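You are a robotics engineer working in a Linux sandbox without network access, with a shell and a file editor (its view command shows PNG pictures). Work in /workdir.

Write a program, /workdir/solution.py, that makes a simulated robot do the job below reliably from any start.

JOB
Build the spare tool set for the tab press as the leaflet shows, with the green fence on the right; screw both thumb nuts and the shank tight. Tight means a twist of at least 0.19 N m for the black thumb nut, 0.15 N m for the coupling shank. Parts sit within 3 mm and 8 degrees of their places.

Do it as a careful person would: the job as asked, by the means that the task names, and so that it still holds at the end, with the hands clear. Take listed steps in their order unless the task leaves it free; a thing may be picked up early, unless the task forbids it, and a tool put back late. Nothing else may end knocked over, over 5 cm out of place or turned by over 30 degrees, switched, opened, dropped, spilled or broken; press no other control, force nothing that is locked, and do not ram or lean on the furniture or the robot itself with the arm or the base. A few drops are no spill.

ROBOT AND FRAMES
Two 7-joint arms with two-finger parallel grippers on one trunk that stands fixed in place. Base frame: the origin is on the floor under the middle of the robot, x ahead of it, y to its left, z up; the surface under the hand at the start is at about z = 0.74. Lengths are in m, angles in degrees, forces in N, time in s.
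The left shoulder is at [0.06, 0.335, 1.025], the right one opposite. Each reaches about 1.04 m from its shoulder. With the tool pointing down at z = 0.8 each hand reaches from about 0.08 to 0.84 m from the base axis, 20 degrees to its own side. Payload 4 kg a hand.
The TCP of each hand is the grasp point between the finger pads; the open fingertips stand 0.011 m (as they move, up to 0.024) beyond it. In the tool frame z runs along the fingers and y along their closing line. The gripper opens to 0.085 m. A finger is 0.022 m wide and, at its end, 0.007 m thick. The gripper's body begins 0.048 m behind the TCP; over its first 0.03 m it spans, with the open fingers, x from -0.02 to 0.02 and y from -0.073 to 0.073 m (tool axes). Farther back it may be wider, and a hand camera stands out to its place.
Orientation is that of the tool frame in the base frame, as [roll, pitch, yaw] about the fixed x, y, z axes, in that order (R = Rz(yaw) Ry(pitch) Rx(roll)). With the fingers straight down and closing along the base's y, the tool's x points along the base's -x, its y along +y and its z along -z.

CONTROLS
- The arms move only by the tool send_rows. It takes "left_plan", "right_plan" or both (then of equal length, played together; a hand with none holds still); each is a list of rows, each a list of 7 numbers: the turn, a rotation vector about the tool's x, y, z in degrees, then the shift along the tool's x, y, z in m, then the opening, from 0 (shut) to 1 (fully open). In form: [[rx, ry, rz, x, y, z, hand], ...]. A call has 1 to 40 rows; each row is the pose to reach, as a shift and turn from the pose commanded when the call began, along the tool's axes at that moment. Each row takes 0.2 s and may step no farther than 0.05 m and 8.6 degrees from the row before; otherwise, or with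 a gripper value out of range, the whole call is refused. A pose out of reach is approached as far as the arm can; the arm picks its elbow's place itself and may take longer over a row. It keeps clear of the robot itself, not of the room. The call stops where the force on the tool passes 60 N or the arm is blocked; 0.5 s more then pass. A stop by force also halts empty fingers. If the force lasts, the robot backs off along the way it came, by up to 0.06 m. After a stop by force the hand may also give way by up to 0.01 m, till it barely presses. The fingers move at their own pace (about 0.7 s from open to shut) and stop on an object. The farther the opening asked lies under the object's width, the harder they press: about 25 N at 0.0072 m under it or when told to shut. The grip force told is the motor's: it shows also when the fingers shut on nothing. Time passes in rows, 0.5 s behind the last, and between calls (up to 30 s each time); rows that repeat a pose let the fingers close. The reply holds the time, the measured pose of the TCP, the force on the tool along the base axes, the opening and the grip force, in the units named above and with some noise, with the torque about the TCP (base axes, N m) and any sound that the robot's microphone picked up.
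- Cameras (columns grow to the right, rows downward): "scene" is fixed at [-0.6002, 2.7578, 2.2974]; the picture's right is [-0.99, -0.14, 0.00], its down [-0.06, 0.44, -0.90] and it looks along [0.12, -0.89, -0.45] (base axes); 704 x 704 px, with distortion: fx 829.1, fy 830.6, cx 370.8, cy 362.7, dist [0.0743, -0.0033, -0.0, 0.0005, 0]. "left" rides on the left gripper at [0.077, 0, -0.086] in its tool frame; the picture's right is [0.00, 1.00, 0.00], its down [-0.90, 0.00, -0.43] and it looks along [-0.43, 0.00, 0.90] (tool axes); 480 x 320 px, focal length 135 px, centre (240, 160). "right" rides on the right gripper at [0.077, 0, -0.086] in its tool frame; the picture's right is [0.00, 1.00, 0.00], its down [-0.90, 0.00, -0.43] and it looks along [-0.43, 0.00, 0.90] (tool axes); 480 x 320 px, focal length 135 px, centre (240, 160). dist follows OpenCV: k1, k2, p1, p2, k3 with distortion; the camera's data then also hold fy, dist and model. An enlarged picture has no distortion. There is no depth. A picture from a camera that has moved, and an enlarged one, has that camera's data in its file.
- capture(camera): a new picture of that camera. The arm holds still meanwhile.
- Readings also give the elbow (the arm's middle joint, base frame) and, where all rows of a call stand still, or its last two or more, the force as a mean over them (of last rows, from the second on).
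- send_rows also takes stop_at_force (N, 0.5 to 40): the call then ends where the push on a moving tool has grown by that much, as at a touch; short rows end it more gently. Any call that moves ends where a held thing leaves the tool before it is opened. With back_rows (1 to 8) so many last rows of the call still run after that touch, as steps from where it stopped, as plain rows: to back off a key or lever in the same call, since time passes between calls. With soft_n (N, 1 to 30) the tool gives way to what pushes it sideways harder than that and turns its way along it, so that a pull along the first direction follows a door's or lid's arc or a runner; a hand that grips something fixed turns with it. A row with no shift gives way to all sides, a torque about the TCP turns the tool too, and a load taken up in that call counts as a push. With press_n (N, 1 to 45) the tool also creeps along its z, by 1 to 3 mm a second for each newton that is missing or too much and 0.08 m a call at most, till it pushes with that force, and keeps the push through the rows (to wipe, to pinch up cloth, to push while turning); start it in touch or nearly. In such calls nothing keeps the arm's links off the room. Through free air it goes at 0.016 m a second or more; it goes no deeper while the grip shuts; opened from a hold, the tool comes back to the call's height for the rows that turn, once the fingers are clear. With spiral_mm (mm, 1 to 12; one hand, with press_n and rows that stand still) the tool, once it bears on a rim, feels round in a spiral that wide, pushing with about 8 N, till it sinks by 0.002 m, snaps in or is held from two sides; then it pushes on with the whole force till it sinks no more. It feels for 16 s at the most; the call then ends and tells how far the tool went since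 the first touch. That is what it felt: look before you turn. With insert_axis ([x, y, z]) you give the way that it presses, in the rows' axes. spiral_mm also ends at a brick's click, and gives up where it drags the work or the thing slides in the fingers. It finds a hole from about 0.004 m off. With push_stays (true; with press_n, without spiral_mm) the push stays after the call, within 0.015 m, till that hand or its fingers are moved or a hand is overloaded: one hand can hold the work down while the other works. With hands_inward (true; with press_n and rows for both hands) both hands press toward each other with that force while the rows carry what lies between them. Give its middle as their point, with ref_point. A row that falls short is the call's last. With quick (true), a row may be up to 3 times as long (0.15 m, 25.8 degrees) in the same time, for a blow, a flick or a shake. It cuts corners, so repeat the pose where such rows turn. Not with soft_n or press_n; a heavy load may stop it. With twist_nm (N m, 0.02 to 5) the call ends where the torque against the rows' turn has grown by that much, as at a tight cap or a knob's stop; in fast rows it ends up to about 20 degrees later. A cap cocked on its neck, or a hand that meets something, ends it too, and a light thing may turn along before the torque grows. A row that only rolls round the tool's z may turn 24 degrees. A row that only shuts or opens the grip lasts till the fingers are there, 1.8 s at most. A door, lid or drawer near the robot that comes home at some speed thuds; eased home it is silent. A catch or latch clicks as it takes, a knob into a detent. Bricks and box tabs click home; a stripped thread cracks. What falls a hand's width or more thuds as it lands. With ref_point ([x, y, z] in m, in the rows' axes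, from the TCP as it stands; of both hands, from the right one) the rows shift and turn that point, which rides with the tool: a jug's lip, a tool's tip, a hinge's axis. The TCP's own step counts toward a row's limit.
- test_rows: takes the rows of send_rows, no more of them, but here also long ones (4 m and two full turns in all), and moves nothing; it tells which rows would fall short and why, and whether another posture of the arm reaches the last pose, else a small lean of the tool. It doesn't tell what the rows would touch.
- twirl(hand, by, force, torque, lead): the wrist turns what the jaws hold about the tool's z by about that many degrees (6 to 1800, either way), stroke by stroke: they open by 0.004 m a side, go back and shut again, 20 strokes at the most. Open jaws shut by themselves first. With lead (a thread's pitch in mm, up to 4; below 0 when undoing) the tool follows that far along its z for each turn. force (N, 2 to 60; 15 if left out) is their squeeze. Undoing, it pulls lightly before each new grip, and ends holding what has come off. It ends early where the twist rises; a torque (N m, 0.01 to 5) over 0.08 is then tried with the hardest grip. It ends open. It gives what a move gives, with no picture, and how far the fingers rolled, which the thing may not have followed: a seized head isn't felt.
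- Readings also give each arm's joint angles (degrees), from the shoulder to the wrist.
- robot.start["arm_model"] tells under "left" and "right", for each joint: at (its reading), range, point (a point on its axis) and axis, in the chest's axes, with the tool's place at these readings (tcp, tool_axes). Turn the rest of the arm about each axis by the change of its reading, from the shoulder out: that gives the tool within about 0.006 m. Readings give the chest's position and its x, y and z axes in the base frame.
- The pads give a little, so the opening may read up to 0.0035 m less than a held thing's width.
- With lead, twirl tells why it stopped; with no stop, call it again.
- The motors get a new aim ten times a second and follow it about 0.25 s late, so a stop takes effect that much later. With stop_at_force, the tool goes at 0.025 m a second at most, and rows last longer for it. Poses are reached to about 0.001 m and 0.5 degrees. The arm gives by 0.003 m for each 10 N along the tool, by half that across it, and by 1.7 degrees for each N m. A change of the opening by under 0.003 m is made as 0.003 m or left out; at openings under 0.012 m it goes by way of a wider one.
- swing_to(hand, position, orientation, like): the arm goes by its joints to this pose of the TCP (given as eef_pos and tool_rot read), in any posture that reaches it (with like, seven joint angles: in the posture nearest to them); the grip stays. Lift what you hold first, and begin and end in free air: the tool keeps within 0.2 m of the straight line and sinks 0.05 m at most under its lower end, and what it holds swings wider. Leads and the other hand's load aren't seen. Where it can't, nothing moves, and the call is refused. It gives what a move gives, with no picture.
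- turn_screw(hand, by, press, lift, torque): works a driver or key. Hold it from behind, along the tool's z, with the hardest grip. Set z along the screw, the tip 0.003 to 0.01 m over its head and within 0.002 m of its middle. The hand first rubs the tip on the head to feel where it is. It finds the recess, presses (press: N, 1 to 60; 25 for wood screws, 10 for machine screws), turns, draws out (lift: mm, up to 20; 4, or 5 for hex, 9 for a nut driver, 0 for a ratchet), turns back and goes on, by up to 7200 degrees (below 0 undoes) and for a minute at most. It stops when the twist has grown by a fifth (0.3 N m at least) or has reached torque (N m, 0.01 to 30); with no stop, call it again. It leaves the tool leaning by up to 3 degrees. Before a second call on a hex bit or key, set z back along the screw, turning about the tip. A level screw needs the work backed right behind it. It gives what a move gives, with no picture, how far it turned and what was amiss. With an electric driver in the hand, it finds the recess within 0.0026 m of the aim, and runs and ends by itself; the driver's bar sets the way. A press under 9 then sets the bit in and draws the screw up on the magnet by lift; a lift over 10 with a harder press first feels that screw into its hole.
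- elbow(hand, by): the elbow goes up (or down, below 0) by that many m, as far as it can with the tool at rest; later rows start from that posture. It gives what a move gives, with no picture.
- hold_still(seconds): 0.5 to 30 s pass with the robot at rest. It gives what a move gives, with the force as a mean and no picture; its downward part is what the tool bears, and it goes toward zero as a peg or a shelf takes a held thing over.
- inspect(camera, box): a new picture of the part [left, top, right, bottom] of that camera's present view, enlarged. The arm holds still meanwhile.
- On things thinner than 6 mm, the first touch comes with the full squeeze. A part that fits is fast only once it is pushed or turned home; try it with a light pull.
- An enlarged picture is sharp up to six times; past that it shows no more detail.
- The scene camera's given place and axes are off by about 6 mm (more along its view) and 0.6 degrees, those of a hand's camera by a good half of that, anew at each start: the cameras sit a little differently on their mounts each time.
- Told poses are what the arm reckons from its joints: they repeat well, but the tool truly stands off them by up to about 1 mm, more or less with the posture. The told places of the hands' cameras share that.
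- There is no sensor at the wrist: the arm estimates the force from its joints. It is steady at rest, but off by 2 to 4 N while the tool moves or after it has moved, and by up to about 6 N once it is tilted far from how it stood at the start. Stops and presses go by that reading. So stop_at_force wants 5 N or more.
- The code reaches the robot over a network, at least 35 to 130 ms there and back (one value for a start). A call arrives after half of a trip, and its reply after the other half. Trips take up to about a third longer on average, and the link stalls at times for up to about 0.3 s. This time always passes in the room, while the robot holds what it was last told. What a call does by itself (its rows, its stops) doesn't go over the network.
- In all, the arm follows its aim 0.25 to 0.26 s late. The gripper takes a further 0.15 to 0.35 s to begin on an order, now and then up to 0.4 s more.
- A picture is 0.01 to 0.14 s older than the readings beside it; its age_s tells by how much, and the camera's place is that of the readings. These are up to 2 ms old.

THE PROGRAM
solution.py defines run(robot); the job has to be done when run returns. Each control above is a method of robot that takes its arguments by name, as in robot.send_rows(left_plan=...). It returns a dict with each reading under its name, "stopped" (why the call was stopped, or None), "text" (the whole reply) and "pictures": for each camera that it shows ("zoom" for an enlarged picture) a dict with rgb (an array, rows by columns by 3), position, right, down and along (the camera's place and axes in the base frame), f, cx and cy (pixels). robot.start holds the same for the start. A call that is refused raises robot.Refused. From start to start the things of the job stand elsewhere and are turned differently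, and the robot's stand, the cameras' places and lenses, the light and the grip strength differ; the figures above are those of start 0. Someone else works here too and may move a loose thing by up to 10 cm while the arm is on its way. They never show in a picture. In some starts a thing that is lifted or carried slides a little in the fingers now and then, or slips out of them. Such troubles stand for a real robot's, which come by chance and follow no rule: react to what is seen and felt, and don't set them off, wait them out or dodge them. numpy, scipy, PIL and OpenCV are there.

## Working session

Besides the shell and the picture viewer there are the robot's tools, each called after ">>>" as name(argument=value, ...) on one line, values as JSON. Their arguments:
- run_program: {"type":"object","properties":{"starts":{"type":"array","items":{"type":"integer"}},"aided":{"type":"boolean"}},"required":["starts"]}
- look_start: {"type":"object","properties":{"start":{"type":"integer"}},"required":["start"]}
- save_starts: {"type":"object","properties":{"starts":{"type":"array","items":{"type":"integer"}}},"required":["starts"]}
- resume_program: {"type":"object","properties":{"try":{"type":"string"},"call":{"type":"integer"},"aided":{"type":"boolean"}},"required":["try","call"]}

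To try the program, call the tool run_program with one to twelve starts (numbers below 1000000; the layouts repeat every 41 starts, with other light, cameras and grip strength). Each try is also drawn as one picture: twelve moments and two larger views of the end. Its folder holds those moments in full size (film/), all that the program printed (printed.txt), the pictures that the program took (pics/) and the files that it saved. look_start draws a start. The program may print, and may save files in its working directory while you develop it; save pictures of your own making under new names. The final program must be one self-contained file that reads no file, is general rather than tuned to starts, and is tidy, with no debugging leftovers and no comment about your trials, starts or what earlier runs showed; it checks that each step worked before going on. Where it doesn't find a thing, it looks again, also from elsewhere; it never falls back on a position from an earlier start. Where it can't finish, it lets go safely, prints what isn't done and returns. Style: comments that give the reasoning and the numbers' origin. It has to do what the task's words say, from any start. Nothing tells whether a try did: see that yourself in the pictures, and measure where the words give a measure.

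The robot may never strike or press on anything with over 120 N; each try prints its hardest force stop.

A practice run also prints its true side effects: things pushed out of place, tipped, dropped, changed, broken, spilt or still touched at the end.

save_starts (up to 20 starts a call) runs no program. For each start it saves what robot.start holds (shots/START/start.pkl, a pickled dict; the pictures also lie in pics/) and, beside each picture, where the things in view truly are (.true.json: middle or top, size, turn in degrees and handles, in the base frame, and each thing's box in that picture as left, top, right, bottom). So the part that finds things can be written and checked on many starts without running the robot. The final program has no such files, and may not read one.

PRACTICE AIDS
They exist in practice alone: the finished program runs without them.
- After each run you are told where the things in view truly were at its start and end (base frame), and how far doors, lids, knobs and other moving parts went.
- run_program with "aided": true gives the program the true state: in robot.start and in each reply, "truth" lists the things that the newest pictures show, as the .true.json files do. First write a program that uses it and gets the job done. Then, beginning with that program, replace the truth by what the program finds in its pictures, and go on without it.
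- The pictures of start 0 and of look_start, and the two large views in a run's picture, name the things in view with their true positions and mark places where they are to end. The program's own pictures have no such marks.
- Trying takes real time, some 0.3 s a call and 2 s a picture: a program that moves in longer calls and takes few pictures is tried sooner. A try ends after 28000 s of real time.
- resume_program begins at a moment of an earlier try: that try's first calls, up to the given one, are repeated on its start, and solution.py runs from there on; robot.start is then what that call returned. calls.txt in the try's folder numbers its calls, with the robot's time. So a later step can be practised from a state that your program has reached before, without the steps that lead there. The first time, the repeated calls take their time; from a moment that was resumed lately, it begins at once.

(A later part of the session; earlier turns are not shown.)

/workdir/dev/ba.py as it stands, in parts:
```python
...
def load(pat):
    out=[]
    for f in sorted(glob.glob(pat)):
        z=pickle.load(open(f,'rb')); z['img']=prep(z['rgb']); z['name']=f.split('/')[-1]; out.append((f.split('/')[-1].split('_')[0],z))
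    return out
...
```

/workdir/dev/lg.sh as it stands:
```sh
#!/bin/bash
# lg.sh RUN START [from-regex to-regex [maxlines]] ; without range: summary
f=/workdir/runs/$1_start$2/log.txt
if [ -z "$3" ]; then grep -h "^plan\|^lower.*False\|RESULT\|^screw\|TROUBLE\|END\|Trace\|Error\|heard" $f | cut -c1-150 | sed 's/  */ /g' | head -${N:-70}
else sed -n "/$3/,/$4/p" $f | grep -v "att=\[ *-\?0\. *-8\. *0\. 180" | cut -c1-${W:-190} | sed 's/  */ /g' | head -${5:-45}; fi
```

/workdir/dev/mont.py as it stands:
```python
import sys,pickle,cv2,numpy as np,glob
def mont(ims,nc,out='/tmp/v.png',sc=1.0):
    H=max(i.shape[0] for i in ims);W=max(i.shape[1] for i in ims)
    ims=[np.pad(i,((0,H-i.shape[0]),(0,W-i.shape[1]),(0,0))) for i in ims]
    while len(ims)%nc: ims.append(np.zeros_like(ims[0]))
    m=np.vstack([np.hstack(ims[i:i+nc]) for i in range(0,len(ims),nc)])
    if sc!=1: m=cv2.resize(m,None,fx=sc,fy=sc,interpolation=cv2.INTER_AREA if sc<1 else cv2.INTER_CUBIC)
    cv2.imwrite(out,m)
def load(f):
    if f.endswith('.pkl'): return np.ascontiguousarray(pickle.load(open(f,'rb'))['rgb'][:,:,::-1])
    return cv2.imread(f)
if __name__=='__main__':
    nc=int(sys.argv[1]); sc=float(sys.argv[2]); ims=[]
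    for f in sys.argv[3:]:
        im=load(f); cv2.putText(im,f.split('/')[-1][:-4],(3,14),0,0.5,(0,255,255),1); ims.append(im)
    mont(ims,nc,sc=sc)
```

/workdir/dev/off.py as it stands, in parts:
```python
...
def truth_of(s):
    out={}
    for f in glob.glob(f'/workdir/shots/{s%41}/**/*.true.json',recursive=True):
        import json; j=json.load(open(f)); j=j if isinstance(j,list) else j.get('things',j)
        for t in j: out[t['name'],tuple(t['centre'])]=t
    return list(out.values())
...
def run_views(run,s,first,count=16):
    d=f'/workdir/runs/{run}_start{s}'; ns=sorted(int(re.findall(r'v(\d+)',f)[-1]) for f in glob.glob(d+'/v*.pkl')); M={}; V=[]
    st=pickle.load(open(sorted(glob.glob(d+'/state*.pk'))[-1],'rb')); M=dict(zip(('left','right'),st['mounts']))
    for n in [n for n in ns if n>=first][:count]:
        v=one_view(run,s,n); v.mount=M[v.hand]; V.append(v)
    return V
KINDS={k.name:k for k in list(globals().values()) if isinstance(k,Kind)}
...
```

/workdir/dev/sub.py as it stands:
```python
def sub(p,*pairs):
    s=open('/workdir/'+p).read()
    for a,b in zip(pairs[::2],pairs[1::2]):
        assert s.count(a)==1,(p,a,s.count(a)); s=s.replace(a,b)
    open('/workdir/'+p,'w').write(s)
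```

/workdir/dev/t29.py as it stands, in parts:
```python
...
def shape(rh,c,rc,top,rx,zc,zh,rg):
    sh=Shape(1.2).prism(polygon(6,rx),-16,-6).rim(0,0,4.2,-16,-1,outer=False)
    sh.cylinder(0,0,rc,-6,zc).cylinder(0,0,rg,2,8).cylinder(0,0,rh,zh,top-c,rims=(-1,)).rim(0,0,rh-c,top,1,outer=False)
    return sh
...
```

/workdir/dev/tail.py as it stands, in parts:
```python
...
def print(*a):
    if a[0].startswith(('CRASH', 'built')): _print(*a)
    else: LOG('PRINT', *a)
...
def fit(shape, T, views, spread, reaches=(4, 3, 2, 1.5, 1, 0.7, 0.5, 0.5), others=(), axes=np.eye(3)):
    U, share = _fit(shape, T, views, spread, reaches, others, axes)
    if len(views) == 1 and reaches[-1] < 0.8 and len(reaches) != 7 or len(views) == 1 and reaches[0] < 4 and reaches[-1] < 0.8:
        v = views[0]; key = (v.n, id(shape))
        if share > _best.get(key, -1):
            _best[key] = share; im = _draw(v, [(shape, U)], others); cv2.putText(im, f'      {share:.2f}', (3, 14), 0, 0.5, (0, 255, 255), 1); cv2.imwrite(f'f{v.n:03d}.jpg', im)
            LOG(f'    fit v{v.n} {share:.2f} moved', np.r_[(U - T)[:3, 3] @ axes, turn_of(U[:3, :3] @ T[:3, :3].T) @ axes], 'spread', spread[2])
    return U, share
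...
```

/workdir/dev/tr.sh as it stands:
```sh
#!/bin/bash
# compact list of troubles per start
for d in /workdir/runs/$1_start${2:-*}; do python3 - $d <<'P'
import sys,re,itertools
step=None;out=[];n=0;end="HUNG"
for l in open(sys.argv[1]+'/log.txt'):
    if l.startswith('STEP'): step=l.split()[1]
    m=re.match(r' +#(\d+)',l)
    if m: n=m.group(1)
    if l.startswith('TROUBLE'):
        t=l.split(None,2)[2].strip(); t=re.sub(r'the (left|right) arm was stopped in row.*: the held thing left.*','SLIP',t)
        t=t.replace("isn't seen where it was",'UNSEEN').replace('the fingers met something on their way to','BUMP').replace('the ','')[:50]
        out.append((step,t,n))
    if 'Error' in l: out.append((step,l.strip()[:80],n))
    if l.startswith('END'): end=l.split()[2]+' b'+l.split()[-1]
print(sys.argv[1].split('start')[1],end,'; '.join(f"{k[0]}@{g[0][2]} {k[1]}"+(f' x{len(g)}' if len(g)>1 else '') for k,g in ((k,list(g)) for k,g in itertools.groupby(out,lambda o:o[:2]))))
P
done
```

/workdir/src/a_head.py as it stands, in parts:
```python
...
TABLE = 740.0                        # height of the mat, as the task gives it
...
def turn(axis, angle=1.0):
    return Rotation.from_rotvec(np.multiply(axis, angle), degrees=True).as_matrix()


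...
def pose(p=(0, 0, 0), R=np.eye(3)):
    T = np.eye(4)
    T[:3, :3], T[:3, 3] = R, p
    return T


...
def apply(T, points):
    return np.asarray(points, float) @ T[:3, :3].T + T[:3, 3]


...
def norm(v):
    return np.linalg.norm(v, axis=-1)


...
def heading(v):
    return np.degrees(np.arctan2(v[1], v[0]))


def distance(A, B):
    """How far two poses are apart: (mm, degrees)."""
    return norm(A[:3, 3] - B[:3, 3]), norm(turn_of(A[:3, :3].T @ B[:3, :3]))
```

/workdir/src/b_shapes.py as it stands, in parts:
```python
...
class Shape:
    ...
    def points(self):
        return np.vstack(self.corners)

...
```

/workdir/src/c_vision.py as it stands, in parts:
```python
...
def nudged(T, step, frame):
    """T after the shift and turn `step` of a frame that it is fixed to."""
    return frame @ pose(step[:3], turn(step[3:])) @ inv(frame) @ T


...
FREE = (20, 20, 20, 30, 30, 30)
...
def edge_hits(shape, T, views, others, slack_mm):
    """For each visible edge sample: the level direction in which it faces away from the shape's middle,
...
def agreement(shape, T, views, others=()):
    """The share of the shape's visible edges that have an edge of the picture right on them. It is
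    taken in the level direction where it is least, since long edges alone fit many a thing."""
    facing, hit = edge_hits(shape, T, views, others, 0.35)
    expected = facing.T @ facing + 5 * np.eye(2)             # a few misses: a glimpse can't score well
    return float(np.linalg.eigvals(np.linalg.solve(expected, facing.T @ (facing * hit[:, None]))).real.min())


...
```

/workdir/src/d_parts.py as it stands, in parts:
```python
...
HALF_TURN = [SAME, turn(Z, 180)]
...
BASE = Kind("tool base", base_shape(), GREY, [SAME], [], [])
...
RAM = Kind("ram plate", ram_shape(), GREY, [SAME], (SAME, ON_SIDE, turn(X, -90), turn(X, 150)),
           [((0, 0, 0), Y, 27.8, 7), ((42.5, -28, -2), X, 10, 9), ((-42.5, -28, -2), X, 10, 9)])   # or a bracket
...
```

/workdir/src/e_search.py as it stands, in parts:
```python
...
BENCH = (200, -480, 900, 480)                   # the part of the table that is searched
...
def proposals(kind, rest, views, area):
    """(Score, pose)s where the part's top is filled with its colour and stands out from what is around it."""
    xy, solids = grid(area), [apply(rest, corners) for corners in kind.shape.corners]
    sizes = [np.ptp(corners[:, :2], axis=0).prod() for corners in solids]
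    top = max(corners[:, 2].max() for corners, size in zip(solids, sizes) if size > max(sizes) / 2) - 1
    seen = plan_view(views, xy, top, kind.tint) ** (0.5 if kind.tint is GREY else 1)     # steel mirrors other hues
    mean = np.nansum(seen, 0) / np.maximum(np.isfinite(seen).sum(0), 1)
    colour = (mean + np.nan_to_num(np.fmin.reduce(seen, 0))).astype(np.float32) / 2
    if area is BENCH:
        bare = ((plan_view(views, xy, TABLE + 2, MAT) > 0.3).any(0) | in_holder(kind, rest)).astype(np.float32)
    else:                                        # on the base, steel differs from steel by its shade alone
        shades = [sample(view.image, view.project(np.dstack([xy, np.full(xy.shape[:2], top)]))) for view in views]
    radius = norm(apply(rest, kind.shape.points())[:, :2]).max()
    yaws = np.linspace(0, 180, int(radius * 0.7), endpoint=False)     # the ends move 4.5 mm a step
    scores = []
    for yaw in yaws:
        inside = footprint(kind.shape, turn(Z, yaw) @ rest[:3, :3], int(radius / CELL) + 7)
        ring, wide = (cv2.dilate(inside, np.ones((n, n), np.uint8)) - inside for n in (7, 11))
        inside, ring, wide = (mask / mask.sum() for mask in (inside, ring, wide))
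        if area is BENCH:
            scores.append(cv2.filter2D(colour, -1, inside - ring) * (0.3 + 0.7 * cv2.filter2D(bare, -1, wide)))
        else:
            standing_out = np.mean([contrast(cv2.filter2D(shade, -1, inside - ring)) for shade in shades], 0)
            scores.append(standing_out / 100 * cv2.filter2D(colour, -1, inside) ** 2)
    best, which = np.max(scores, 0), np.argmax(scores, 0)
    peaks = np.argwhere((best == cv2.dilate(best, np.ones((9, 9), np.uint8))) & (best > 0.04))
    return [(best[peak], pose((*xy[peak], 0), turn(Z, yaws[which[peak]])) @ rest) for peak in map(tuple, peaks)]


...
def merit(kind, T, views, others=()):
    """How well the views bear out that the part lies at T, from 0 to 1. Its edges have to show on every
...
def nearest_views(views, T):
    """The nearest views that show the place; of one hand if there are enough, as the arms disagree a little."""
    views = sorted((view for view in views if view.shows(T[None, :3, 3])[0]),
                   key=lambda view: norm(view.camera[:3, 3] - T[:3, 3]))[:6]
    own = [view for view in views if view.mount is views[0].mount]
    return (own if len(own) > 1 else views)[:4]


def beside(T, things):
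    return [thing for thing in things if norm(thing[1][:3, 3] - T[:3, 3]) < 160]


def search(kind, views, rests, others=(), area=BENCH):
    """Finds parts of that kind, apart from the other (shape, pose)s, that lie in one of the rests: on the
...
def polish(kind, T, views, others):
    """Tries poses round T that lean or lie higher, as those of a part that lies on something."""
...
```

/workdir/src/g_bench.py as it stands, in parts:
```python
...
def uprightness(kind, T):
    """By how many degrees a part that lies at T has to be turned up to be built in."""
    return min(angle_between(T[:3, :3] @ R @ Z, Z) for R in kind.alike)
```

```bash
cd /workdir; dev/tr.sh 022 | cut -c1-420; W=170 dev/lg.sh 022 27 'STEP 5' 'STEP 6' 40
```

```text
20 2691s b17 14@457 BUMP ram plate x2; 14@538 ram plate UNSEEN
21 2382s b17 
22 3198s b17 0@68 insulator UNSEEN; 1@125 anvil UNSEEN; 2@191 BUMP ram plate; 2@318 SLIP; 16@771 SLIP
23 2255s b17 
24 3764s b14 0@87 insulator UNSEEN; 10@343 SLIP; 13@538 SLIP; 14@608 no way is found to take ram plate; 14@649 ram plate UNSEEN x2; 14@725 no way is found to take ram plate; 14@765 ram plate UNSEEN x2; 14@842 no way is found to take ram plate; 14@882 ram plate UNSEEN x7; 14@1115 ram plate can't be built in
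25 2314s b17 
26 2385s b17 
27 2488s b5 5@275 no way is found to take bed x2; 5@360 fingers shut on 0 mm, not on bed; 5@441 no way is found to take bed x3; 5@754 bed can't be built in
28 2797s b17 5@238 SLIP; 6@353 SLIP
29 2598s b17 6@244 SLIP
30 2324s b17 
STEP 5 after call 182
plan [4s] === 5 bed c15.0 aside=1 from [755. 8. 745.] l [ -0. 0. 0. 202.] PUSH to [726. 78. 767.] [ 0. -0. 0. 202.]
 #183 t=367.1 (5.0s) l 9 p=[716.4 101.2 889.8] att=[ -0. -0. 0. 202.] w=0.0 F=[-1.4, -0.2, 0.1] Mz=-0.01 
 merit v184 bed 0.86 at [754.8 8.4 745. ] up 0 moved 0.1
 #185 t=368.4 (1.2s) l 2 p=[717.2 101.5 890.1] att=[ -0. -0. 0. 202.] w=0.0 F=[-1.1, -0.4, 0.2] Mz=0.11 
 #186 t=372.8 (5.9s) l 19 {'stop_at_force': 10} p=[717.1 101.3 796.5] att=[ 0. 0. -0. 202.] w=0.0 F=[0.9, -0.9, 1.7] Mz=0.03 
 merit v187 bed 0.76 at [754.8 8.6 745. ] up 0 moved 0.1
 #188 t=374.2 (1.6s) l 2 p=[717.2 101.2 796.7] att=[ -0. -0. 0. 202.] w=0.0 F=[0.8, -0.8, 1.9] Mz=0.03 
 #189 t=376.0 (2.2s) l 6 {'stop_at_force': 10} p=[717.1 101.4 766.4] att=[ 0. 0. -0. 202.] w=0.0 F=[-0.3, -0.8, 1.5] Mz=0.0 
 #190 t=377.6 (3.1s) l 5 {'stop_at_force': 15} p=[726.5 78.6 768. ] att=[ 0. -0. 0. 203.] w=0.0 F=[-1.6, 2.1, 2.2] Mz=0.0 
 #191 t=378.4 (1.6s) l 1 {'stop_at_force': 12} p=[724.4 79.8 767.9] att=[ -0. -0. 0. 202.] w=0.0 F=[-0.1, -2.0, 2.0] Mz=-0.12 
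 #192 t=380.1 (2.1s) l 6 {'stop_at_force': 15} p=[725.1 81.8 796.9] att=[ 0. -0. 0. 202.] w=0.0 F=[-0.5, -0.2, -0.7] Mz=0.1 
 #193 t=382.5 (2.9s) l 9 p=[724.1 80.9 958.7] att=[ -2. -4. 0. 202.] w=0.0 F=[-0.7, -0.2, -2.5] Mz=0.06 
 #194 t=387.3 (6.1s) l swing_to p=[329.3 520.5 999.9] att=[ 0. 0. -0. 200.] w=0.0 F=[0.4, -1.1, 0.0] Mz=0.06 
 #212 t=412.6 (6.8s) l swing_to p=[330.2 520.2 999.9] att=[ -0. 0. 0. 200.] w=0.0 F=[-0.8, -1.4, -0.9] Mz=-0.02 
take_stock [39s] 
 thumb nut [ 528. -120. 747.] yaw -0 up 0 m 0.80
 thumb nut [ 662. -169. 747.] yaw 0 up 0 m 0.80
 end stop [432. 93. 744.] yaw 34 up 0 m 0.78
 side fence [740. 261. 744.] yaw 78 up 0 m 0.77
 guard [816. 218. 769.] yaw 76 up 0 m 0.73
 slotted clamp [602. 140. 744.] yaw 159 up 0 m 0.71
 slotted clamp [681. 178. 744.] yaw 90 up 0 m 0.66
 shank [ 602. -244. 753.] yaw -10 up 90 m 0.59
 sleeve [ 725. -276. 763.] yaw 51 up 0 m 0.59
 sleeve [ 678. -284. 763.] yaw 0 up 0 m 0.55
 bed [761. -4. 745.] yaw 91 up 0 m 0.78
 ram plate [805. 22. 758.] yaw -83 up 79 m 0.42
plan [4s] === 5 bed c12.7 aside=1 from [761. -4. 745.] l [ 0. 0. -0. 204.] PUSH to [730. 65. 767.] [ 0. -0. 0. 204.]
 #230 t=467.8 (6.1s) r swing_to p=[ 329.9 -519.8 1000. ] att=[ -0. -0. 0. 160.] w=49.9 F=[-1.6, 0.2, -0.8] Mz=0.03 
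 #231 t=472.6 (5.3s) l 20 p=[719.4 86.8 889.8] att=[ -0. -0. 0. 204.] w=0.0 F=[-0.6, -0.8, 0.1] Mz=-0.01 
 merit v232 bed 0.84 at [760.6 -4. 745. ] up 0 moved 0.2
 #233 t=473.9 (1.3s) l 2 p=[720. 87.1 889.9] att=[ -0. -0. 0. 204.] w=0.0 F=[-0.5, -1.0, -0.1] Mz=0.06 
 #234 t=478.4 (4.8s) l 19 {'stop_at_force': 10} p=[720.8 88.2 796.7] att=[ -0. -0. 0. 204.] w=0.0 F=[-0.4, 0.2, 0.9] Mz=0.13 
 merit v235 bed 0.30 at [760.7 -4.1 745. ] up 0 moved 0.2
 #236 t=479.9 (1.5s) l 2 p=[720.8 88.4 796.7] att=[ -0. -0. 0. 204.] w=0.0 F=[-0.3, 0.2, 0.3] Mz=0.15 
 #237 t=481.9 (2.4s) l 7 {'stop_at_force': 10} p=[720.3 88.3 766. ] att=[ -0. -0. 0. 204.] w=0.0 F=[-0.7, -0.8, 0.8] Mz=0.09 
 #238 t=483.6 (2.8s) l 6 {'stop_at_force': 15} p=[730.5 66.1 767.9] att=[ 0. -0. 0. 204.] w=0.0 F=[-1.8, 3.5, 4.7] Mz=0.14 
 #239 t=484.4 (1.4s) l 1 {'stop_at_force': 12} p=[729.3 66.9 768. ] att=[ -0. -0. 0. 204.] w=0.0 F=[1.7, -1.5, 3.5] Mz=0.02 
 #240 t=486.2 (2.4s) l 6 {'stop_at_force': 15} p=[729.1 68.6 797.1] att=[ 0. -0. 0. 204.] w=0.0 F=[0.3, 1.6, 0.3] Mz=-0.01 
```

```bash
cd /workdir; ls runs | sed 's/_start.*//' | uniq -c | tr '\n' ' '; ls runs/022_start24 | grep -v '^v[0-9]\|^f[0-9]' | tr '\n' ' '; ls runs | grep '^018\|^021\|^019\|^020' | tr '\n' ' '; cat dev/tail.py; cat dev/t9.py; nproc
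```

```text
      1 002       1 003       1 004       1 005       1 006       1 007       2 008       1 009       8 010       1 011       6 012       4 013       1 014       1 015       1 016       1 017      12 018       1 019       1 020      12 021      11 022 calls.txt film film.png log.txt pics printed.txt solution.py state00.pk state01.pk state02.pk state03.pk state04.pk state05.pk state06.pk state07.pk state08.pk state09.pk state10.pk state11.pk state12.pk state13.pk state14.pk survey0004.pk survey0090.pk survey0345.pk survey0540.pk survey0612.pk survey0652.pk survey0692.pk survey0728.pk survey0768.pk survey0809.pk survey0845.pk survey0885.pk survey0923.pk survey0961.pk survey1001.pk survey1039.pk survey1077.pk truth0064.pk truth0124.pk truth0379.pk truth0574.pk truth0646.pk truth0686.pk truth0726.pk truth0762.pk truth0802.pk truth0843.pk truth0879.pk truth0919.pk truth0957.pk truth0995.pk truth1035.pk truth1073.pk truth1111.pk 018_start1 018_start10 018_start12 018_start13 018_start14 018_start17 018_start2 018_start3 018_start4 018_start6 018_start8 018_start9 019_start1 020_start1 021_start42 021_start43 021_start44 021_start45 021_start47 021_start49 021_start51 021_start52 021_start54 021_start55 021_start56 021_start57 

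# ======== development only ========
_print = print
def print(*a):
    if a[0].startswith(('CRASH', 'built')): _print(*a)
    else: LOG('PRINT', *a)
import pickle, time, traceback, os, sys
_L = open('log.txt', 'w'); _t0 = time.time(); _n = [0]; _job = [None]
np.set_printoptions(suppress=True, linewidth=200, precision=2)
def LOG(*a): _print(*a, file=_L, flush=True)
def _p6(T): return np.r_[T[:3, 3], turn_of(T[:3, :3])].round(2)
_call = Arm.call
def call(self, control, **kw):
    t = time.time(); r = _call(self, control, **kw); n = self.name; _n[0] += 1; R = self.reply
    rows = kw.get(n + '_plan'); o = {k: v for k, v in kw.items() if k not in (n + '_plan', 'hand', 'position', 'orientation', 'like')}
    LOG(f"  #{_n[0]} t={R['time_s']} ({time.time()-t:.1f}s) {n[0]} {control if not rows else len(rows)} {o or ''} p={self.pose[:3,3].round(1)} att={self.attitude(self.pose).round(0)} w={self.width:.1f} F={R[n+'_wrist_force']} Mz={R[n+'_moment'][2]}" + (f" q={[round(x) for x in R[n+'_joint angles']]}" if (r and 'as much as' not in r) or DEV.get('q') else ''), ('STOP ' + (r[:14] if 'as much as' in r else r[:260])) if r else '')
    extra = [l for l in R['text'].split('\n') if not l.startswith(('time_s', 'left_', 'right_', 'chest', 'stopped in', 'truth')) and 'joints allow' not in l]
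    if extra: LOG('     |', ' | '.join(extra)[:600])
    return r
Arm.call = call
_views = []
_look = Arm.look
def look(self, points=None, box=(0, 0, 480, 320)):
    insp = self.robot.inspect; keep = {}
    class R:
        def inspect(s, **kw): keep['r'] = insp(**kw); return keep['r']
    robot, self.robot = self.robot, R()
    try: v = _look(self, points, box)
    finally: self.robot = robot
    _note(keep['r']); _n[0] += 1; z = keep['r']['pictures']['zoom']; v.rgb = z['rgb']; v.n = _n[0]
    pickle.dump(dict(z, tcp=self.pose[:3, 3], w=self.width, hand=self.name, mount=self.mount.copy()), open(f'v{_n[0]:03d}.pkl', 'wb'))
    return v
Arm.look = look
def _draw(v, items, others=()):
    im = np.ascontiguousarray(v.rgb[:, :, ::-1]).copy()
    for shape, T in items:
        _, uv, n = v.outline(shape, T, others)
        if not len(uv): continue
        o, st = v.edges_near(uv, n, 3)
        for u, oo, s in zip(uv, o, st): cv2.circle(im, tuple((u * 16).astype(int)), 8, (0, 255, 0) if abs(oo) < 1.5 and s > 0.04 else (0, 0, 255), -1, cv2.LINE_AA, 4)
    return im
_fit = fit; _best = {}
def fit(shape, T, views, spread, reaches=(4, 3, 2, 1.5, 1, 0.7, 0.5, 0.5), others=(), axes=np.eye(3)):
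    U, share = _fit(shape, T, views, spread, reaches, others, axes)
    if len(views) == 1 and reaches[-1] < 0.8 and len(reaches) != 7 or len(views) == 1 and reaches[0] < 4 and reaches[-1] < 0.8:
        v = views[0]; key = (v.n, id(shape))
        if share > _best.get(key, -1):
            _best[key] = share; im = _draw(v, [(shape, U)], others); cv2.putText(im, f'      {share:.2f}', (3, 14), 0, 0.5, (0, 255, 255), 1); cv2.imwrite(f'f{v.n:03d}.jpg', im)
            LOG(f'    fit v{v.n} {share:.2f} moved', np.r_[(U - T)[:3, 3] @ axes, turn_of(U[:3, :3] @ T[:3, :3].T) @ axes], 'spread', spread[2])
    return U, share
_merit = merit; _lastmerit = [0]
def merit(kind, T, views, others=()):
    m = _lastmerit[0] = _merit(kind, T, views, others)
    if sys._getframe(1).f_code.co_name == 'see_placed':
        v = views[0]; im = _draw(v, [(kind.shape, T)], others); cv2.putText(im, f'      m {m:.2f}', (3, 30), 0, 0.5, (0, 255, 255), 1); cv2.imwrite(f'f{v.n:03d}.jpg', im); LOG(f'    merit v{v.n} {kind.name} {m:.2f} at {T[:3,3].round(1)} up {uprightness(kind, T):.0f}')
    return m
_refit = refit
def refit(kind, T0, views, spread, others):
    m, T = _refit(kind, T0, views, spread, others); v = views[-1]
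    im = _draw(v, [(kind.shape, T)], others); cv2.putText(im, f'      m {m:.2f}', (3, 30), 0, 0.5, (0, 255, 255), 1); cv2.imwrite(f'f{v.n:03d}.jpg', im); LOG(f'    merit v{v.n} {kind.name} {m:.2f} at {T[:3,3].round(1)} up {uprightness(kind, T):.0f} moved {distance(T, T0)[0]:.1f}')
    return m, T
_truth = {}
def _note(reply):
    for t in reply.get('truth') or []: _truth[t['name'], round(t['centre'][0], 2), round(t['centre'][1], 2)] = t
_sv = Job.survey
def survey(self):
    _truth.clear(); pickle.dump(_state() if _job[0] else None, open(f'survey{_n[0]:04d}.pk', 'wb')); _sv(self)
    pickle.dump(dict(truth=list(_truth.values()), n=_n[0]), open(f'truth{_n[0]:04d}.pk', 'wb'))
    for k in self.carried & {s.kind for s in STEPS[len(self.built):]}:
        w = k.name.split()[-1 if k is not RAM else 0]
        for t in _truth.values():
            if t['name'].endswith(w) or k is RAM and w in t['name'] or k is RISER and 'riser' in t['name']: LOG('   truth', t['name'], [round(1000 * x) for x in t['centre']], 'yaw', t.get('yaw'), 'tilt', t.get('tilt'))
Job.survey = survey
_bi = Job.build_in; _drops = {}
def build_in(self, way, step, guesses):
    if 'drops' in DEV and not _drops:
        rng = np.random.default_rng(int(abs(self.arms[0].focal * 1000 + self.arms[0].shoulder.sum() * 1000 + self.base[0, 3])) + DEV.get('seed', 0)); _drops[-1] = None
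        for i in DEV['drops'] if isinstance(DEV['drops'], list) else rng.choice(DEV.get('among', 16), DEV['drops'], replace=False): _drops[int(i)] = rng.uniform((-110, -85), (110, 85))
    xy = _drops.pop(len(self.built), None)
    if xy is None: return _bi(self, way, step, guesses)
    arm = way.arm; goal = pose(apply(self.base, (*xy, 0)), turn(Z, 25) @ way.goal[:3, :3])
    arm.travel(arm.raised(goal)); arm.grip(OPEN); arm.load = None; LOG(f'DROP {step.kind.name} at base {xy.round()} = {goal[:2,3].round()}')
    raise Trouble('injected drop')
Job.build_in = build_in
def _wrap(name, show):
    f = getattr(Job, name)
    def g(self, *a, **k):
        t = time.time(); _job[0] = self
        r = f(self, *a, **k)
        LOG(f'{name} [{time.time()-t:.0f}s]', show(self, a, r)); return r
    setattr(Job, name, g)
_wrap('calibrate', lambda s, a, r: f'{a[0].name} base {_p6(s.base)} mount {_p6(inv(MOUNT) @ a[0].mount)}')
_wrap('take_stock', lambda s, a, r: '\n' + '\n'.join(f'   {p.kind.name} {p.T[:3,3].round(0)} yaw {heading(p.T[:3,0]):.0f} up {uprightness(p.kind, p.T):.0f} m {p.merit:.2f}' for p in s.loose))
_wrap('plan', lambda s, a, r: f'''=== {len(s.built)} {r.part.kind.name} c{r.cost:.1f} aside={int(r.aside)} from {r.part.T[:3,3].round(0)} {r.arm.name[0]} {r.arm.attitude(r.part.T @ r.grasp.tool).round(0)} {"PUSH" if r.grasp.pinch is None else f"w{r.grasp.pinch.width:.0f} skew {distance(r.grasp.tool, r.grasp.settled)[1]:.0f}"} to {r.goal[:3,3].round(0)} {r.arm.attitude(r.goal).round(0)}''')
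_sh = Job.see_held
def see_held(self, arm, kind, guesses=()):
    self._before = arm.load[1] if arm.load else None; return _sh(self, arm, kind, guesses)
Job.see_held = see_held
_wrap('see_held', lambda s, a, r: f'{a[1].name} vs guess (tool axes) {(a[0].load[1] - s._before)[:3,3]} {turn_of(a[0].load[1][:3,:3] @ s._before[:3,:3].T)} {r}')
_wrap('see_base', lambda s, a, r: _p6(s.base))
_wrap('see_placed', lambda s, a, r: f'RESULT {a[1].kind.name} h={r if r is None else round(r, 1)} merit {_lastmerit[0]:.2f}')
_wrap('screw', lambda s, a, r: r)
_T = Trouble.__init__
def _tinit(self, *a):
    _T(self, *a); LOG('TROUBLE', sys._getframe(1).f_code.co_name, str(a[0])[:130])
Trouble.__init__ = _tinit
if DEV.get('noscrew'):
    def _noscrew(self, arm, step, goal, back_off, hard): raise _Skip
    class _Skip(Exception): pass
    Job.screw = _noscrew; _fin = Job.finish
    def finish(self, step):
        try: return _fin(self, step)
        except _Skip: return True
    Job.finish = finish
_wrap('lower', lambda s, a, r: f'{r} off {(a[0].pose - a[2])[:3,3]}')
def _state():
    j = _job[0]; kinds = [k for k in globals().values() if isinstance(k, Kind)]
    return dict(carried=[k.name for k in j.carried], fumbled=[k.name for k in j.fumbled], base=j.base, built=len(j.built), loose=[(p.kind.name, p.T) for p in j.loose], clutter=j.clutter, mounts=[a.mount for a in j.arms], aims=[a.aim for a in j.arms], parked=[a.parked for a in j.arms], openings=[a.opening for a in j.arms], n=_n[0], commanded=[(a.commanded, a.doubt) for a in j.arms], bases=[a.base for a in j.arms], replies=[{k: v for k, v in a.reply.items() if k != 'pictures'} for a in j.arms], shoulders=[a.shoulder for a in j.arms])
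_do = Job.do
def do(self, step):
    _job[0] = self; pickle.dump(_state(), open(f'state{len(self.built):02d}.pk', 'wb')); LOG(f'STEP {len(self.built)} after call {_n[0]}')
    if len(self.built) >= DEV.get('stop', 99): raise Trouble('dev stop')
    return _do(self, step)
Job.do = do
_run = run
def _resume(robot):
    st = pickle.load(open(DEV['state'], 'rb')); kinds = {k.name: k for k in globals().values() if isinstance(k, Kind)}
    class Rb: start = pickle.load(open('/workdir/shots/0/start.pkl', 'rb'))
    DEV['resumed'] = True
    j = _job[0] = Job(Rb); j.base = st['base']; j.built = STEPS[:st['built']]; j.loose = [Part(kinds[n], T) for n, T in st['loose']]; j.clutter = st['clutter']; _n[0] = st['n']
    for i, a in enumerate(j.arms):
        a.robot = robot; a.mount[:] = st['mounts'][i]; a.aim = st['aims'][i]; a.parked = st['parked'][i]; a.opening = st['openings'][i]; a.commanded, a.doubt = st['commanded'][i] if 'commanded' in st else (a.aim, 10 * SCATTER); a.base = st['bases'][i]; a.reply = st['replies'][i]; a.shoulder = st['shoulders'][i]
    j.carried = {kinds[n] for n in st.get('carried', [])}; j.fumbled |= {kinds[n] for n in st.get('fumbled', [])}
    if 'experiment' in globals(): return experiment(j, robot)
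    try:
        for step in STEPS[st['built']:]: j.do(step); j.built.append(step)
    except Trouble as e: print('Not done:', e)
    for a in j.arms: a.park()
def _alarm(*a): raise RuntimeError('watchdog')
def run(robot):
    import signal
    try: signal.signal(signal.SIGALRM, _alarm); signal.alarm(DEV.get('limit', 4500))
    except Exception as e: LOG('no watchdog', e)
    try: (_resume if 'state' in DEV else _run)(robot)
    except Exception: LOG(traceback.format_exc()); print('CRASH', traceback.format_exc()[-300:])
    LOG(f'END real {time.time()-_t0:.0f}s built', len(_job[0].built) if _job[0] else None); print('built', len(_job[0].built) if _job[0] else None)
from off import *
for s in map(int,sys.argv[1:]):
  V,B=good(s); j=Job(Rb); j.base=B; t=time.time(); j.take_stock(V); out=[f'{s}: stock {time.time()-t:.0f}s n={len(j.loose)} min {min(p.merit for p in j.loose):.2f}']
  for step in STEPS:
    for k in range(5):
      try: r=j.plan(step)
      except Trouble as e: out.append(str(e)); j.built.append(step); break
      if r.aside or r.cost>7: out.append(f'{len(j.built)} {r.part.kind.name[-5:]} c{r.cost:.0f}'+('D' if r.grasp.pinch is None else 'a'*r.aside))
      if r.grasp.pinch is None: r.part.T=r.goal@inv(r.grasp.tool)
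      elif r.aside: r.part.T=r.goal@inv(r.grasp.settled); j.carried.add(r.part.kind)
      else: j.loose.remove(r.part); j.built.append(step); break
    else: j.built.append(step); out.append('LOOP')
  print('; '.join(out),f'{time.time()-t:.0f}s')
2
```

```bash
cd /workdir/dev; cat > mkram.py <<'E'
from off import *
D={}
for run,ss in (('021',(42,43,44,45,47,49,51,52,54,55,56,57)),('022',range(20,31))):
    for s in ss:
        d=f'/workdir/runs/{run}_start{s}'
        tf=sorted(glob.glob(d+'/truth*.pk'))
        tr=[t for t in pickle.load(open(tf[0],'rb'))['truth'] if 'ram' in t['name']] if tf else []
        if not tr: tr=[t for t in truth_of(s) if 'ram' in t['name']]
        st=pickle.load(open(d+'/state01.pk','rb'))
        ram=[T for n,T in st['loose'] if n=='ram plate']
        t=tr[0] if tr else None
        D[run,s]=dict(truth=t,base=st['base'],loose=[(n,T) for n,T in st['loose'] if n!='ram plate'])
        print(run,s,t and ((np.array(t['centre'])*1000).round(),round(t['yaw']),t.get('tilt')),'|',ram and (ram[0][:3,3].round(),round(heading(ram[0][:3,0])),round(uprightness(RAM,ram[0]))))
pickle.dump(D,open('ram.pk','wb')); print(t)
E
python3 mkram.py
```

```text
021 42 (array([769., -99., 765.]), -135, 0) | (array([ 772., -102.,  769.]), -135, 2)
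021 43 (array([802.,   5., 765.]), -90, 0) | (array([809.,   5., 767.]), -90, 11)
021 44 (array([686., -31., 764.]), 92, 10) | (array([681., -30., 767.]), 92, 10)
021 45 (array([746., -32., 758.]), 90, 0) | (array([741., -31., 762.]), 91, 1)
021 47 (array([805.,  88., 765.]), -91, 0) | (array([814.,  88., 766.]), -92, 21)
021 49 (array([803.,  79., 765.]), -91, 0) | (array([808.,  78., 767.]), -91, 1)
021 51 (array([769., -26., 760.]), 60, 8) | (array([764., -23., 763.]), 61, 8)
021 52 (array([742.,  86., 765.]), -98, 0) | (array([747.,  85., 769.]), -98, 1)
021 54 (array([708., 196., 759.]), 106, 15) | (array([702., 195., 760.]), 106, 14)
021 55 (array([774.,  86., 761.]), -92, 19) | (array([777.,  85., 766.]), 88, 17)
021 56 (array([752.,  55., 765.]), -90, 0) | (array([757.,  56., 768.]), -90, 2)
021 57 (array([771.,  28., 765.]), -79, 0) | (array([776.,  30., 767.]), -79, 3)
022 20 (array([790., -48., 765.]), -97, 0) | (array([796., -48., 767.]), 84, 3)
022 21 (array([725., 141., 765.]), -116, 0) | (array([729., 139., 769.]), -116, 1)
022 22 (array([742.,  52., 765.]), -93, 0) | (array([747.,  52., 768.]), -93, 1)
022 23 (array([589., 186., 758.]), -72, 0) | (array([595., 188., 761.]), -72, 1)
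022 24 (array([821., 102., 761.]), -99, 4) | (array([822., 436., 744.]), -1, 149)
022 25 (array([743., 127., 756.]), 108, 45) | (array([736., 126., 754.]), 108, 44)
022 26 (array([725.,  46., 761.]), 121, 6) | (array([721.,  43., 765.]), 121, 6)
022 27 (array([814.,  23., 756.]), 98, 45) | (array([808.,  22., 756.]), 98, 132)
022 28 (array([759.,  26., 756.]), 90, 45) | (array([753.,  26., 755.]), 89, 44)
022 29 (array([699.,  65., 759.]), 101, 90) | (array([699.,  65., 754.]), -79, 103)
022 30 (array([736., 143., 765.]), -99, 0) | (array([741., 142., 768.]), -99, 2)
{'name': 'ram plate', 'centre': [0.736, 0.143, 0.765], 'size': [0.156, 0.039, 0.036], 'yaw': -99.0, 'tilt': 0, 'foot_top_z': [0.747, 0.783]}
```

```bash
cd /workdir/dev; cat > mkram2.py <<'E'
from off import *
D=pickle.load(open('ram.pk','rb'))
for (run,s),d in D.items():
    V=run_views(run,s,0); t=d['truth']; c=np.array(t['centre'])*1000
    others=[(BASE.shape,d['base'])]+[(KINDS[n].shape,T) for n,T in d['loose']]
    best=0,None
    for ax in (X,-X,Y,-Y)[:1 if t['tilt']==0 else 4]:
        R=turn(Z,t['yaw'])@turn(ax,t['tilt']); T=pose(c-R@(0,-5.3,-2.75),R); near=nearest_views(V,T); ar=beside(T,others)
        T,_=fit(RAM.shape,T,near,(3,3,3,1,1,2),(3,2,1.5,1,1),ar)
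        best=max(best,(merit(RAM,T,near,ar),T),key=lambda b:b[0])
    d['ref']=best[1]; d['m']=best[0]
    print(run,s,round(best[0],2),best[1][:3,3].round(),round(heading(best[1][:3,0])),round(uprightness(RAM,best[1])),len(near),[v.hand[0] for v in near])
pickle.dump(D,open('ram.pk','wb'))
E
python3 mkram2.py
cat > t38.py <<'E'
from off import *
D=pickle.load(open('ram.pk','rb'))
if len(sys.argv)>2: exec(open(sys.argv[2]).read())
keys=list(D); keys=[k for k in keys if eval(sys.argv[1],dict(s=k[1],i=keys.index(k)))]
for run,s in keys:
    d=D[run,s]; V=run_views(run,s,0); t0=time.time()
    others=[(BASE.shape,d['base'])]+[(KINDS[n].shape,T) for n,T in d['loose']]
    R=search(RAM,V,RAM.sought,others); t1=time.time()
    P=sorted(R+[polish(RAM,T,V,others) for _,T in R[:3]],key=lambda r:-r[0])
    f=lambda r:f"{r[0]:.2f} off {distance(r[1],d['ref'])[0]:.0f}mm {distance(r[1],d['ref'])[1]:.0f}deg"
    print(run,s,f"ref {d['m']:.2f} | search",f(R[0]),'| polished',f(P[0]),f'| {t1-t0:.0f}+{time.time()-t1:.0f}s','BAD' if distance(P[0][1],d['ref'])[1]>8 else '',flush=True)
E
```

```text
021 42 0.65 [ 772. -102.  769.] -135 1 3 ['r', 'r', 'r']
021 43 0.61 [807.   5. 768.] -90 1 2 ['l', 'r']
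021 44 0.55 [681. -30. 768.] 92 10 2 ['r', 'r']
021 45 0.66 [741. -31. 762.] 91 1 2 ['r', 'r']
021 47 0.64 [811.  88. 768.] -91 1 2 ['l', 'r']
021 49 0.53 [808.  78. 768.] -91 1 2 ['l', 'r']
021 51 0.6 [764. -23. 764.] 61 8 2 ['r', 'r']
021 52 0.62 [747.  85. 769.] -98 1 2 ['l', 'l']
021 54 0.61 [702. 195. 760.] 106 14 4 ['l', 'l', 'l', 'l']
021 55 0.61 [777.  85. 766.] -92 19 2 ['l', 'l']
021 56 0.7 [757.  56. 768.] -90 1 2 ['l', 'l']
021 57 0.53 [776.  30. 767.] -79 1 2 ['l', 'l']
022 20 0.61 [795. -48. 769.] -96 1 2 ['r', 'l']
022 21 0.64 [729. 139. 769.] -116 1 4 ['l', 'l', 'l', 'l']
022 22 0.7 [747.  52. 768.] -93 0 2 ['l', 'l']
022 23 0.7 [595. 188. 761.] -72 1 4 ['l', 'l', 'l', 'l']
022 24 0.66 [827. 102. 766.] -99 4 2 ['l', 'l']
022 25 0.57 [736. 126. 754.] 108 44 4 ['l', 'l', 'l', 'l']
022 26 0.67 [721.  43. 765.] 121 6 2 ['l', 'l']
022 27 0.64 [808.  22. 756.] 98 44 2 ['l', 'r']
022 28 0.65 [753.  26. 755.] 89 44 2 ['l', 'l']
022 29 0.54 [696.  64. 755.] 101 89 2 ['l', 'l']
022 30 0.68 [741. 142. 768.] -99 1 4 ['l', 'l', 'l', 'l']
```

```bash
cd /workdir/dev; cp -r ../src ../src_old5; python3 - <<'E'
from sub import sub
sub('src/e_search.py',
'''        inside, ring, wide = (mask / mask.sum() for mask in (inside, ring, wide))
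        if area is BENCH:
            scores.append(cv2.filter2D(colour, -1, inside - ring) * (0.3 + 0.7 * cv2.filter2D(bare, -1, wide)))
''',
'''        lengthwise = abs((np.argwhere(ring >= 0)[:, ::-1] - len(ring) // 2) @ turn(Z, yaw)[:2, 0]).reshape(ring.shape)
        ends = ring * (lengthwise > lengthwise[inside > 0].max())
        inside, ring, wide, ends = (mask / mask.sum() for mask in (inside, ring, wide, ends))
        if area is BENCH:                        # a stretch of some long strip stands out too, but not at its ends
            standing_out = np.minimum(*(cv2.filter2D(colour, -1, inside - rim) for rim in (ring, (ring + 3 * ends) / 4)))
            scores.append(standing_out * (0.3 + 0.7 * cv2.filter2D(bare, -1, wide)))
''')
E
cat > t39.py <<'E'
from off import *
D=pickle.load(open('ram.pk','rb')); keys=list(D); keys=[k for k in keys if eval(sys.argv[1],dict(s=k[1],i=keys.index(k)))]
for run,s in keys:
    d=D[run,s]; V=run_views(run,s,0); out=[]
    for rest in RAM.rests:
        P=sorted(proposals(RAM,rest,V,BENCH),key=lambda q:-q[0])
        n=[(k,round(float(a),2),round(norm((T-d['ref'])[:2,3]))) for k,(a,T) in enumerate(P) if norm((T-d['ref'])[:2,3])<22 and abs(T[:3,0]@d['ref'][:3,0])>0.98]
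        out.append(n[0] if n else None)
    print(run,s,out,flush=True)
E
(python3 t39.py "i%2==0" > /tmp/a.txt &  python3 t39.py "i%2==1" > /tmp/b.txt; wait); sort /tmp/a.txt /tmp/b.txt
```

```text
021 42 [(0, 0.49, 1), (0, 0.47, 7), (4, 0.37, 2), (0, 0.6, 1)]
021 43 [(0, 0.46, 3), (0, 0.48, 6), (7, 0.32, 0), (0, 0.58, 2)]
021 44 [(0, 0.62, 1), (0, 0.51, 7), (2, 0.48, 11), (0, 0.59, 6)]
021 45 [(0, 0.75, 2), (0, 0.51, 5), (0, 0.57, 5), (0, 0.63, 1)]
021 47 [(2, 0.41, 5), (5, 0.41, 6), (10, 0.31, 2), (0, 0.59, 1)]
021 49 [(0, 0.46, 3), (1, 0.45, 5), (15, 0.32, 5), (0, 0.58, 1)]
021 51 [(0, 0.57, 1), (1, 0.42, 5), (1, 0.44, 7), (0, 0.54, 2)]
021 52 [(0, 0.43, 3), (6, 0.4, 6), None, (0, 0.57, 1)]
021 54 [(4, 0.4, 1), (47, 0.23, 7), (10, 0.29, 7), (3, 0.37, 1)]
021 55 [(0, 0.52, 1), (1, 0.45, 5), (2, 0.44, 9), (0, 0.59, 1)]
021 56 [(0, 0.45, 4), (7, 0.42, 5), None, (0, 0.57, 1)]
021 57 [(0, 0.47, 3), (1, 0.44, 6), (1, 0.43, 20), (0, 0.53, 2)]
022 20 [(0, 0.44, 6), (1, 0.42, 7), (7, 0.3, 6), (0, 0.56, 1)]
022 21 [(0, 0.54, 3), (3, 0.46, 6), (2, 0.42, 7), (0, 0.68, 2)]
022 22 [(0, 0.44, 1), (4, 0.41, 7), None, (0, 0.57, 1)]
022 23 [(0, 0.7, 1), (0, 0.47, 7), (0, 0.51, 8), (0, 0.72, 2)]
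022 24 [(0, 0.47, 1), (5, 0.4, 5), (2, 0.39, 8), (0, 0.6, 0)]
022 25 [(0, 0.47, 1), (31, 0.25, 3), (43, 0.25, 19), (2, 0.4, 1)]
022 26 [(0, 0.61, 1), (5, 0.42, 6), (1, 0.47, 8), (0, 0.6, 2)]
022 27 [(0, 0.51, 3), (1, 0.42, 0), (1, 0.4, 11), (0, 0.58, 3)]
022 28 [(0, 0.54, 1), (4, 0.38, 2), (7, 0.36, 17), (1, 0.48, 4)]
022 29 [(0, 0.61, 5), (5, 0.42, 10), (0, 0.66, 1), (0, 0.55, 7)]
022 30 [(2, 0.45, 2), (5, 0.41, 6), None, (0, 0.6, 2)]
```

```bash
cd /workdir/dev; export OMP_NUM_THREADS=1 OPENBLAS_NUM_THREADS=1; (python3 t38.py "i%2==0" > /tmp/a.txt &  python3 t38.py "i%2==1" > /tmp/b.txt; wait); sort /tmp/a.txt /tmp/b.txt
```

```text
021 42 ref 0.65 | search 0.66 off 0mm 0deg | polished 0.66 off 0mm 0deg | 19+6s 
021 43 ref 0.61 | search 0.58 off 2mm 10deg | polished 0.58 off 2mm 10deg | 18+5s BAD
021 44 ref 0.55 | search 0.40 off 5mm 7deg | polished 0.54 off 0mm 1deg | 17+6s 
021 45 ref 0.66 | search 0.66 off 0mm 0deg | polished 0.66 off 0mm 0deg | 18+5s 
021 47 ref 0.64 | search 0.54 off 4mm 21deg | polished 0.54 off 4mm 21deg | 17+5s BAD
021 49 ref 0.53 | search 0.58 off 1mm 1deg | polished 0.58 off 1mm 1deg | 17+5s 
021 51 ref 0.60 | search 0.61 off 0mm 1deg | polished 0.61 off 0mm 1deg | 18+5s 
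021 52 ref 0.62 | search 0.64 off 0mm 0deg | polished 0.64 off 0mm 0deg | 18+6s 
021 54 ref 0.61 | search 0.62 off 0mm 0deg | polished 0.62 off 0mm 0deg | 19+7s 
021 55 ref 0.61 | search 0.64 off 0mm 180deg | polished 0.64 off 0mm 180deg | 19+4s BAD
021 56 ref 0.70 | search 0.70 off 0mm 0deg | polished 0.71 off 0mm 1deg | 16+5s 
021 57 ref 0.53 | search 0.56 off 0mm 1deg | polished 0.58 off 0mm 3deg | 16+5s 
022 20 ref 0.61 | search 0.45 off 4mm 33deg | polished 0.52 off 2mm 179deg | 15+4s BAD
022 21 ref 0.64 | search 0.63 off 0mm 0deg | polished 0.63 off 0mm 0deg | 18+7s 
022 22 ref 0.70 | search 0.71 off 0mm 0deg | polished 0.71 off 0mm 1deg | 14+5s 
022 23 ref 0.70 | search 0.70 off 0mm 0deg | polished 0.70 off 0mm 0deg | 17+9s 
022 24 ref 0.66 | search 0.44 off 6mm 26deg | polished 0.44 off 6mm 26deg | 18+5s BAD
022 25 ref 0.57 | search 0.58 off 0mm 0deg | polished 0.58 off 0mm 0deg | 17+7s 
022 26 ref 0.67 | search 0.65 off 1mm 2deg | polished 0.65 off 1mm 2deg | 17+6s 
022 27 ref 0.64 | search 0.65 off 0mm 0deg | polished 0.65 off 0mm 0deg | 17+5s 
022 28 ref 0.65 | search 0.74 off 0mm 180deg | polished 0.74 off 0mm 180deg | 16+5s BAD
022 29 ref 0.54 | search 0.52 off 0mm 0deg | polished 0.52 off 0mm 0deg | 17+7s 
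022 30 ref 0.68 | search 0.67 off 0mm 0deg | polished 0.68 off 0mm 0deg | 18+7s 
```

```bash
cd /workdir/dev; export OMP_NUM_THREADS=1 OPENBLAS_NUM_THREADS=1; cat > t40.py <<'E'
from off import *
D=pickle.load(open('ram.pk','rb')); keys=list(D); keys=[k for k in keys if eval(sys.argv[1],dict(s=k[1],i=keys.index(k)))]
for run,s in keys:
    d=D[run,s]; V=run_views(run,s,0); t0=time.time()
    others=[(BASE.shape,d['base'])]+[(KINDS[n].shape,T) for n,T in d['loose']]
    T0=nudged(d['ref'],np.random.default_rng(s).normal(size=6)*(3,3,3,0,0,0),pose(d['ref'][:3,3]))@pose(R=turn(X,7+s%13))
    near=nearest_views(V,T0); ar=beside(T0,others); C=[]
    for R in HALF_TURN:
        for a in range(0,360,20):
            T,_=fit(RAM.shape,T0@pose(R=R@turn(X,a)),near,FREE,(6,4,3,2,2,1.5,1,1),ar)
            low=apply(T,RAM.shape.points())[:,2].min()-TABLE
            if low<-3.5: continue
            f,h=edge_hits(RAM.shape,T,near,ar,0.6)
            C.append((distance(T,d['ref']),merit(RAM,T,near,ar),(h-0.35).sum(),(h-0.5).sum(),agreement(RAM.shape,T,near,ar)))
    ok=[c for c in C if c[0][1]<6 and c[0][0]<3]; bad=[c for c in C if c[0][1]>=8]
    print(run,s,len(ok),len(bad),'  '.join(f"{max([c[i] for c in ok]+[0]):.2f}/{max(c[i] for c in bad):.2f}({max(bad,key=lambda c:c[i])[0][1]:.0f})" for i in (1,2,3,4)),f'{time.time()-t0:.0f}s',flush=True)
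E
(python3 t40.py "i%2==0" > /tmp/a.txt &  python3 t40.py "i%2==1" > /tmp/b.txt; wait); sort /tmp/a.txt /tmp/b.txt
```

```text
021 42 1 34 0.63/0.56(180)  370.90/319.12(180)  243.85/201.82(180)  0.69/0.60(10) 4s
021 43 1 33 0.61/0.61(11)  365.71/294.35(180)  238.51/182.75(180)  0.67/0.65(11) 3s
021 44 1 20 0.54/0.51(180)  253.50/202.46(180)  137.70/102.26(180)  0.62/0.55(180) 3s
021 45 2 23 0.66/0.57(180)  328.72/295.11(180)  230.02/195.96(180)  0.73/0.61(180) 3s
021 47 1 26 0.64/0.38(180)  278.70/163.48(180)  176.70/41.08(180)  0.68/0.44(180) 3s
021 49 0 30 0.00/0.47(12)  0.00/202.39(12)  0.00/117.34(12)  0.00/0.51(12) 3s
021 51 3 23 0.61/0.45(180)  252.13/203.81(180)  145.48/104.21(180)  0.64/0.54(180) 3s
021 52 2 31 0.63/0.56(180)  353.13/294.34(180)  243.03/195.94(180)  0.71/0.63(180) 4s
021 54 3 27 0.61/0.55(180)  635.04/571.55(180)  403.59/357.99(180)  0.70/0.65(180) 6s
021 55 0 29 0.00/0.29(180)  0.00/110.53(180)  0.00/15.73(180)  0.00/0.37(176) 3s
021 56 2 34 0.72/0.52(180)  339.79/269.95(180)  232.09/175.45(180)  0.74/0.60(180) 3s
021 57 2 34 0.57/0.56(8)  304.47/272.98(180)  198.57/175.33(180)  0.68/0.64(8) 3s
022 20 2 34 0.60/0.46(180)  324.38/233.64(180)  208.13/133.74(180)  0.64/0.52(28) 4s
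022 21 2 28 0.37/0.34(180)  479.81/349.82(180)  259.01/157.37(180)  0.48/0.46(11) 6s
022 22 0 29 0.00/0.24(179)  0.00/92.82(28)  0.00/-38.73(28)  0.00/0.39(28) 3s
022 23 2 27 0.70/0.60(180)  733.84/629.09(180)  505.99/407.24(180)  0.74/0.63(180) 6s
022 24 1 22 0.66/0.60(180)  319.89/254.27(180)  222.39/168.32(180)  0.73/0.64(180) 2s
022 25 0 11 0.00/0.41(180)  0.00/390.77(180)  0.00/127.82(180)  0.00/0.52(180) 5s
022 26 0 29 0.00/0.18(179)  0.00/2.78(98)  0.00/-129.91(84)  0.00/0.26(178) 3s
022 27 0 20 0.00/0.33(179)  0.00/133.32(179)  0.00/-8.73(179)  0.00/0.46(18) 3s
022 28 0 5 0.00/0.39(179)  0.00/127.04(179)  0.00/-29.71(179)  0.00/0.45(179) 2s
022 29 2 10 0.53/0.38(180)  475.03/220.41(180)  295.18/70.56(180)  0.62/0.47(180) 3s
022 30 0 30 0.00/0.47(180)  0.00/271.42(180)  0.00/79.42(180)  0.00/0.56(180) 6s
```

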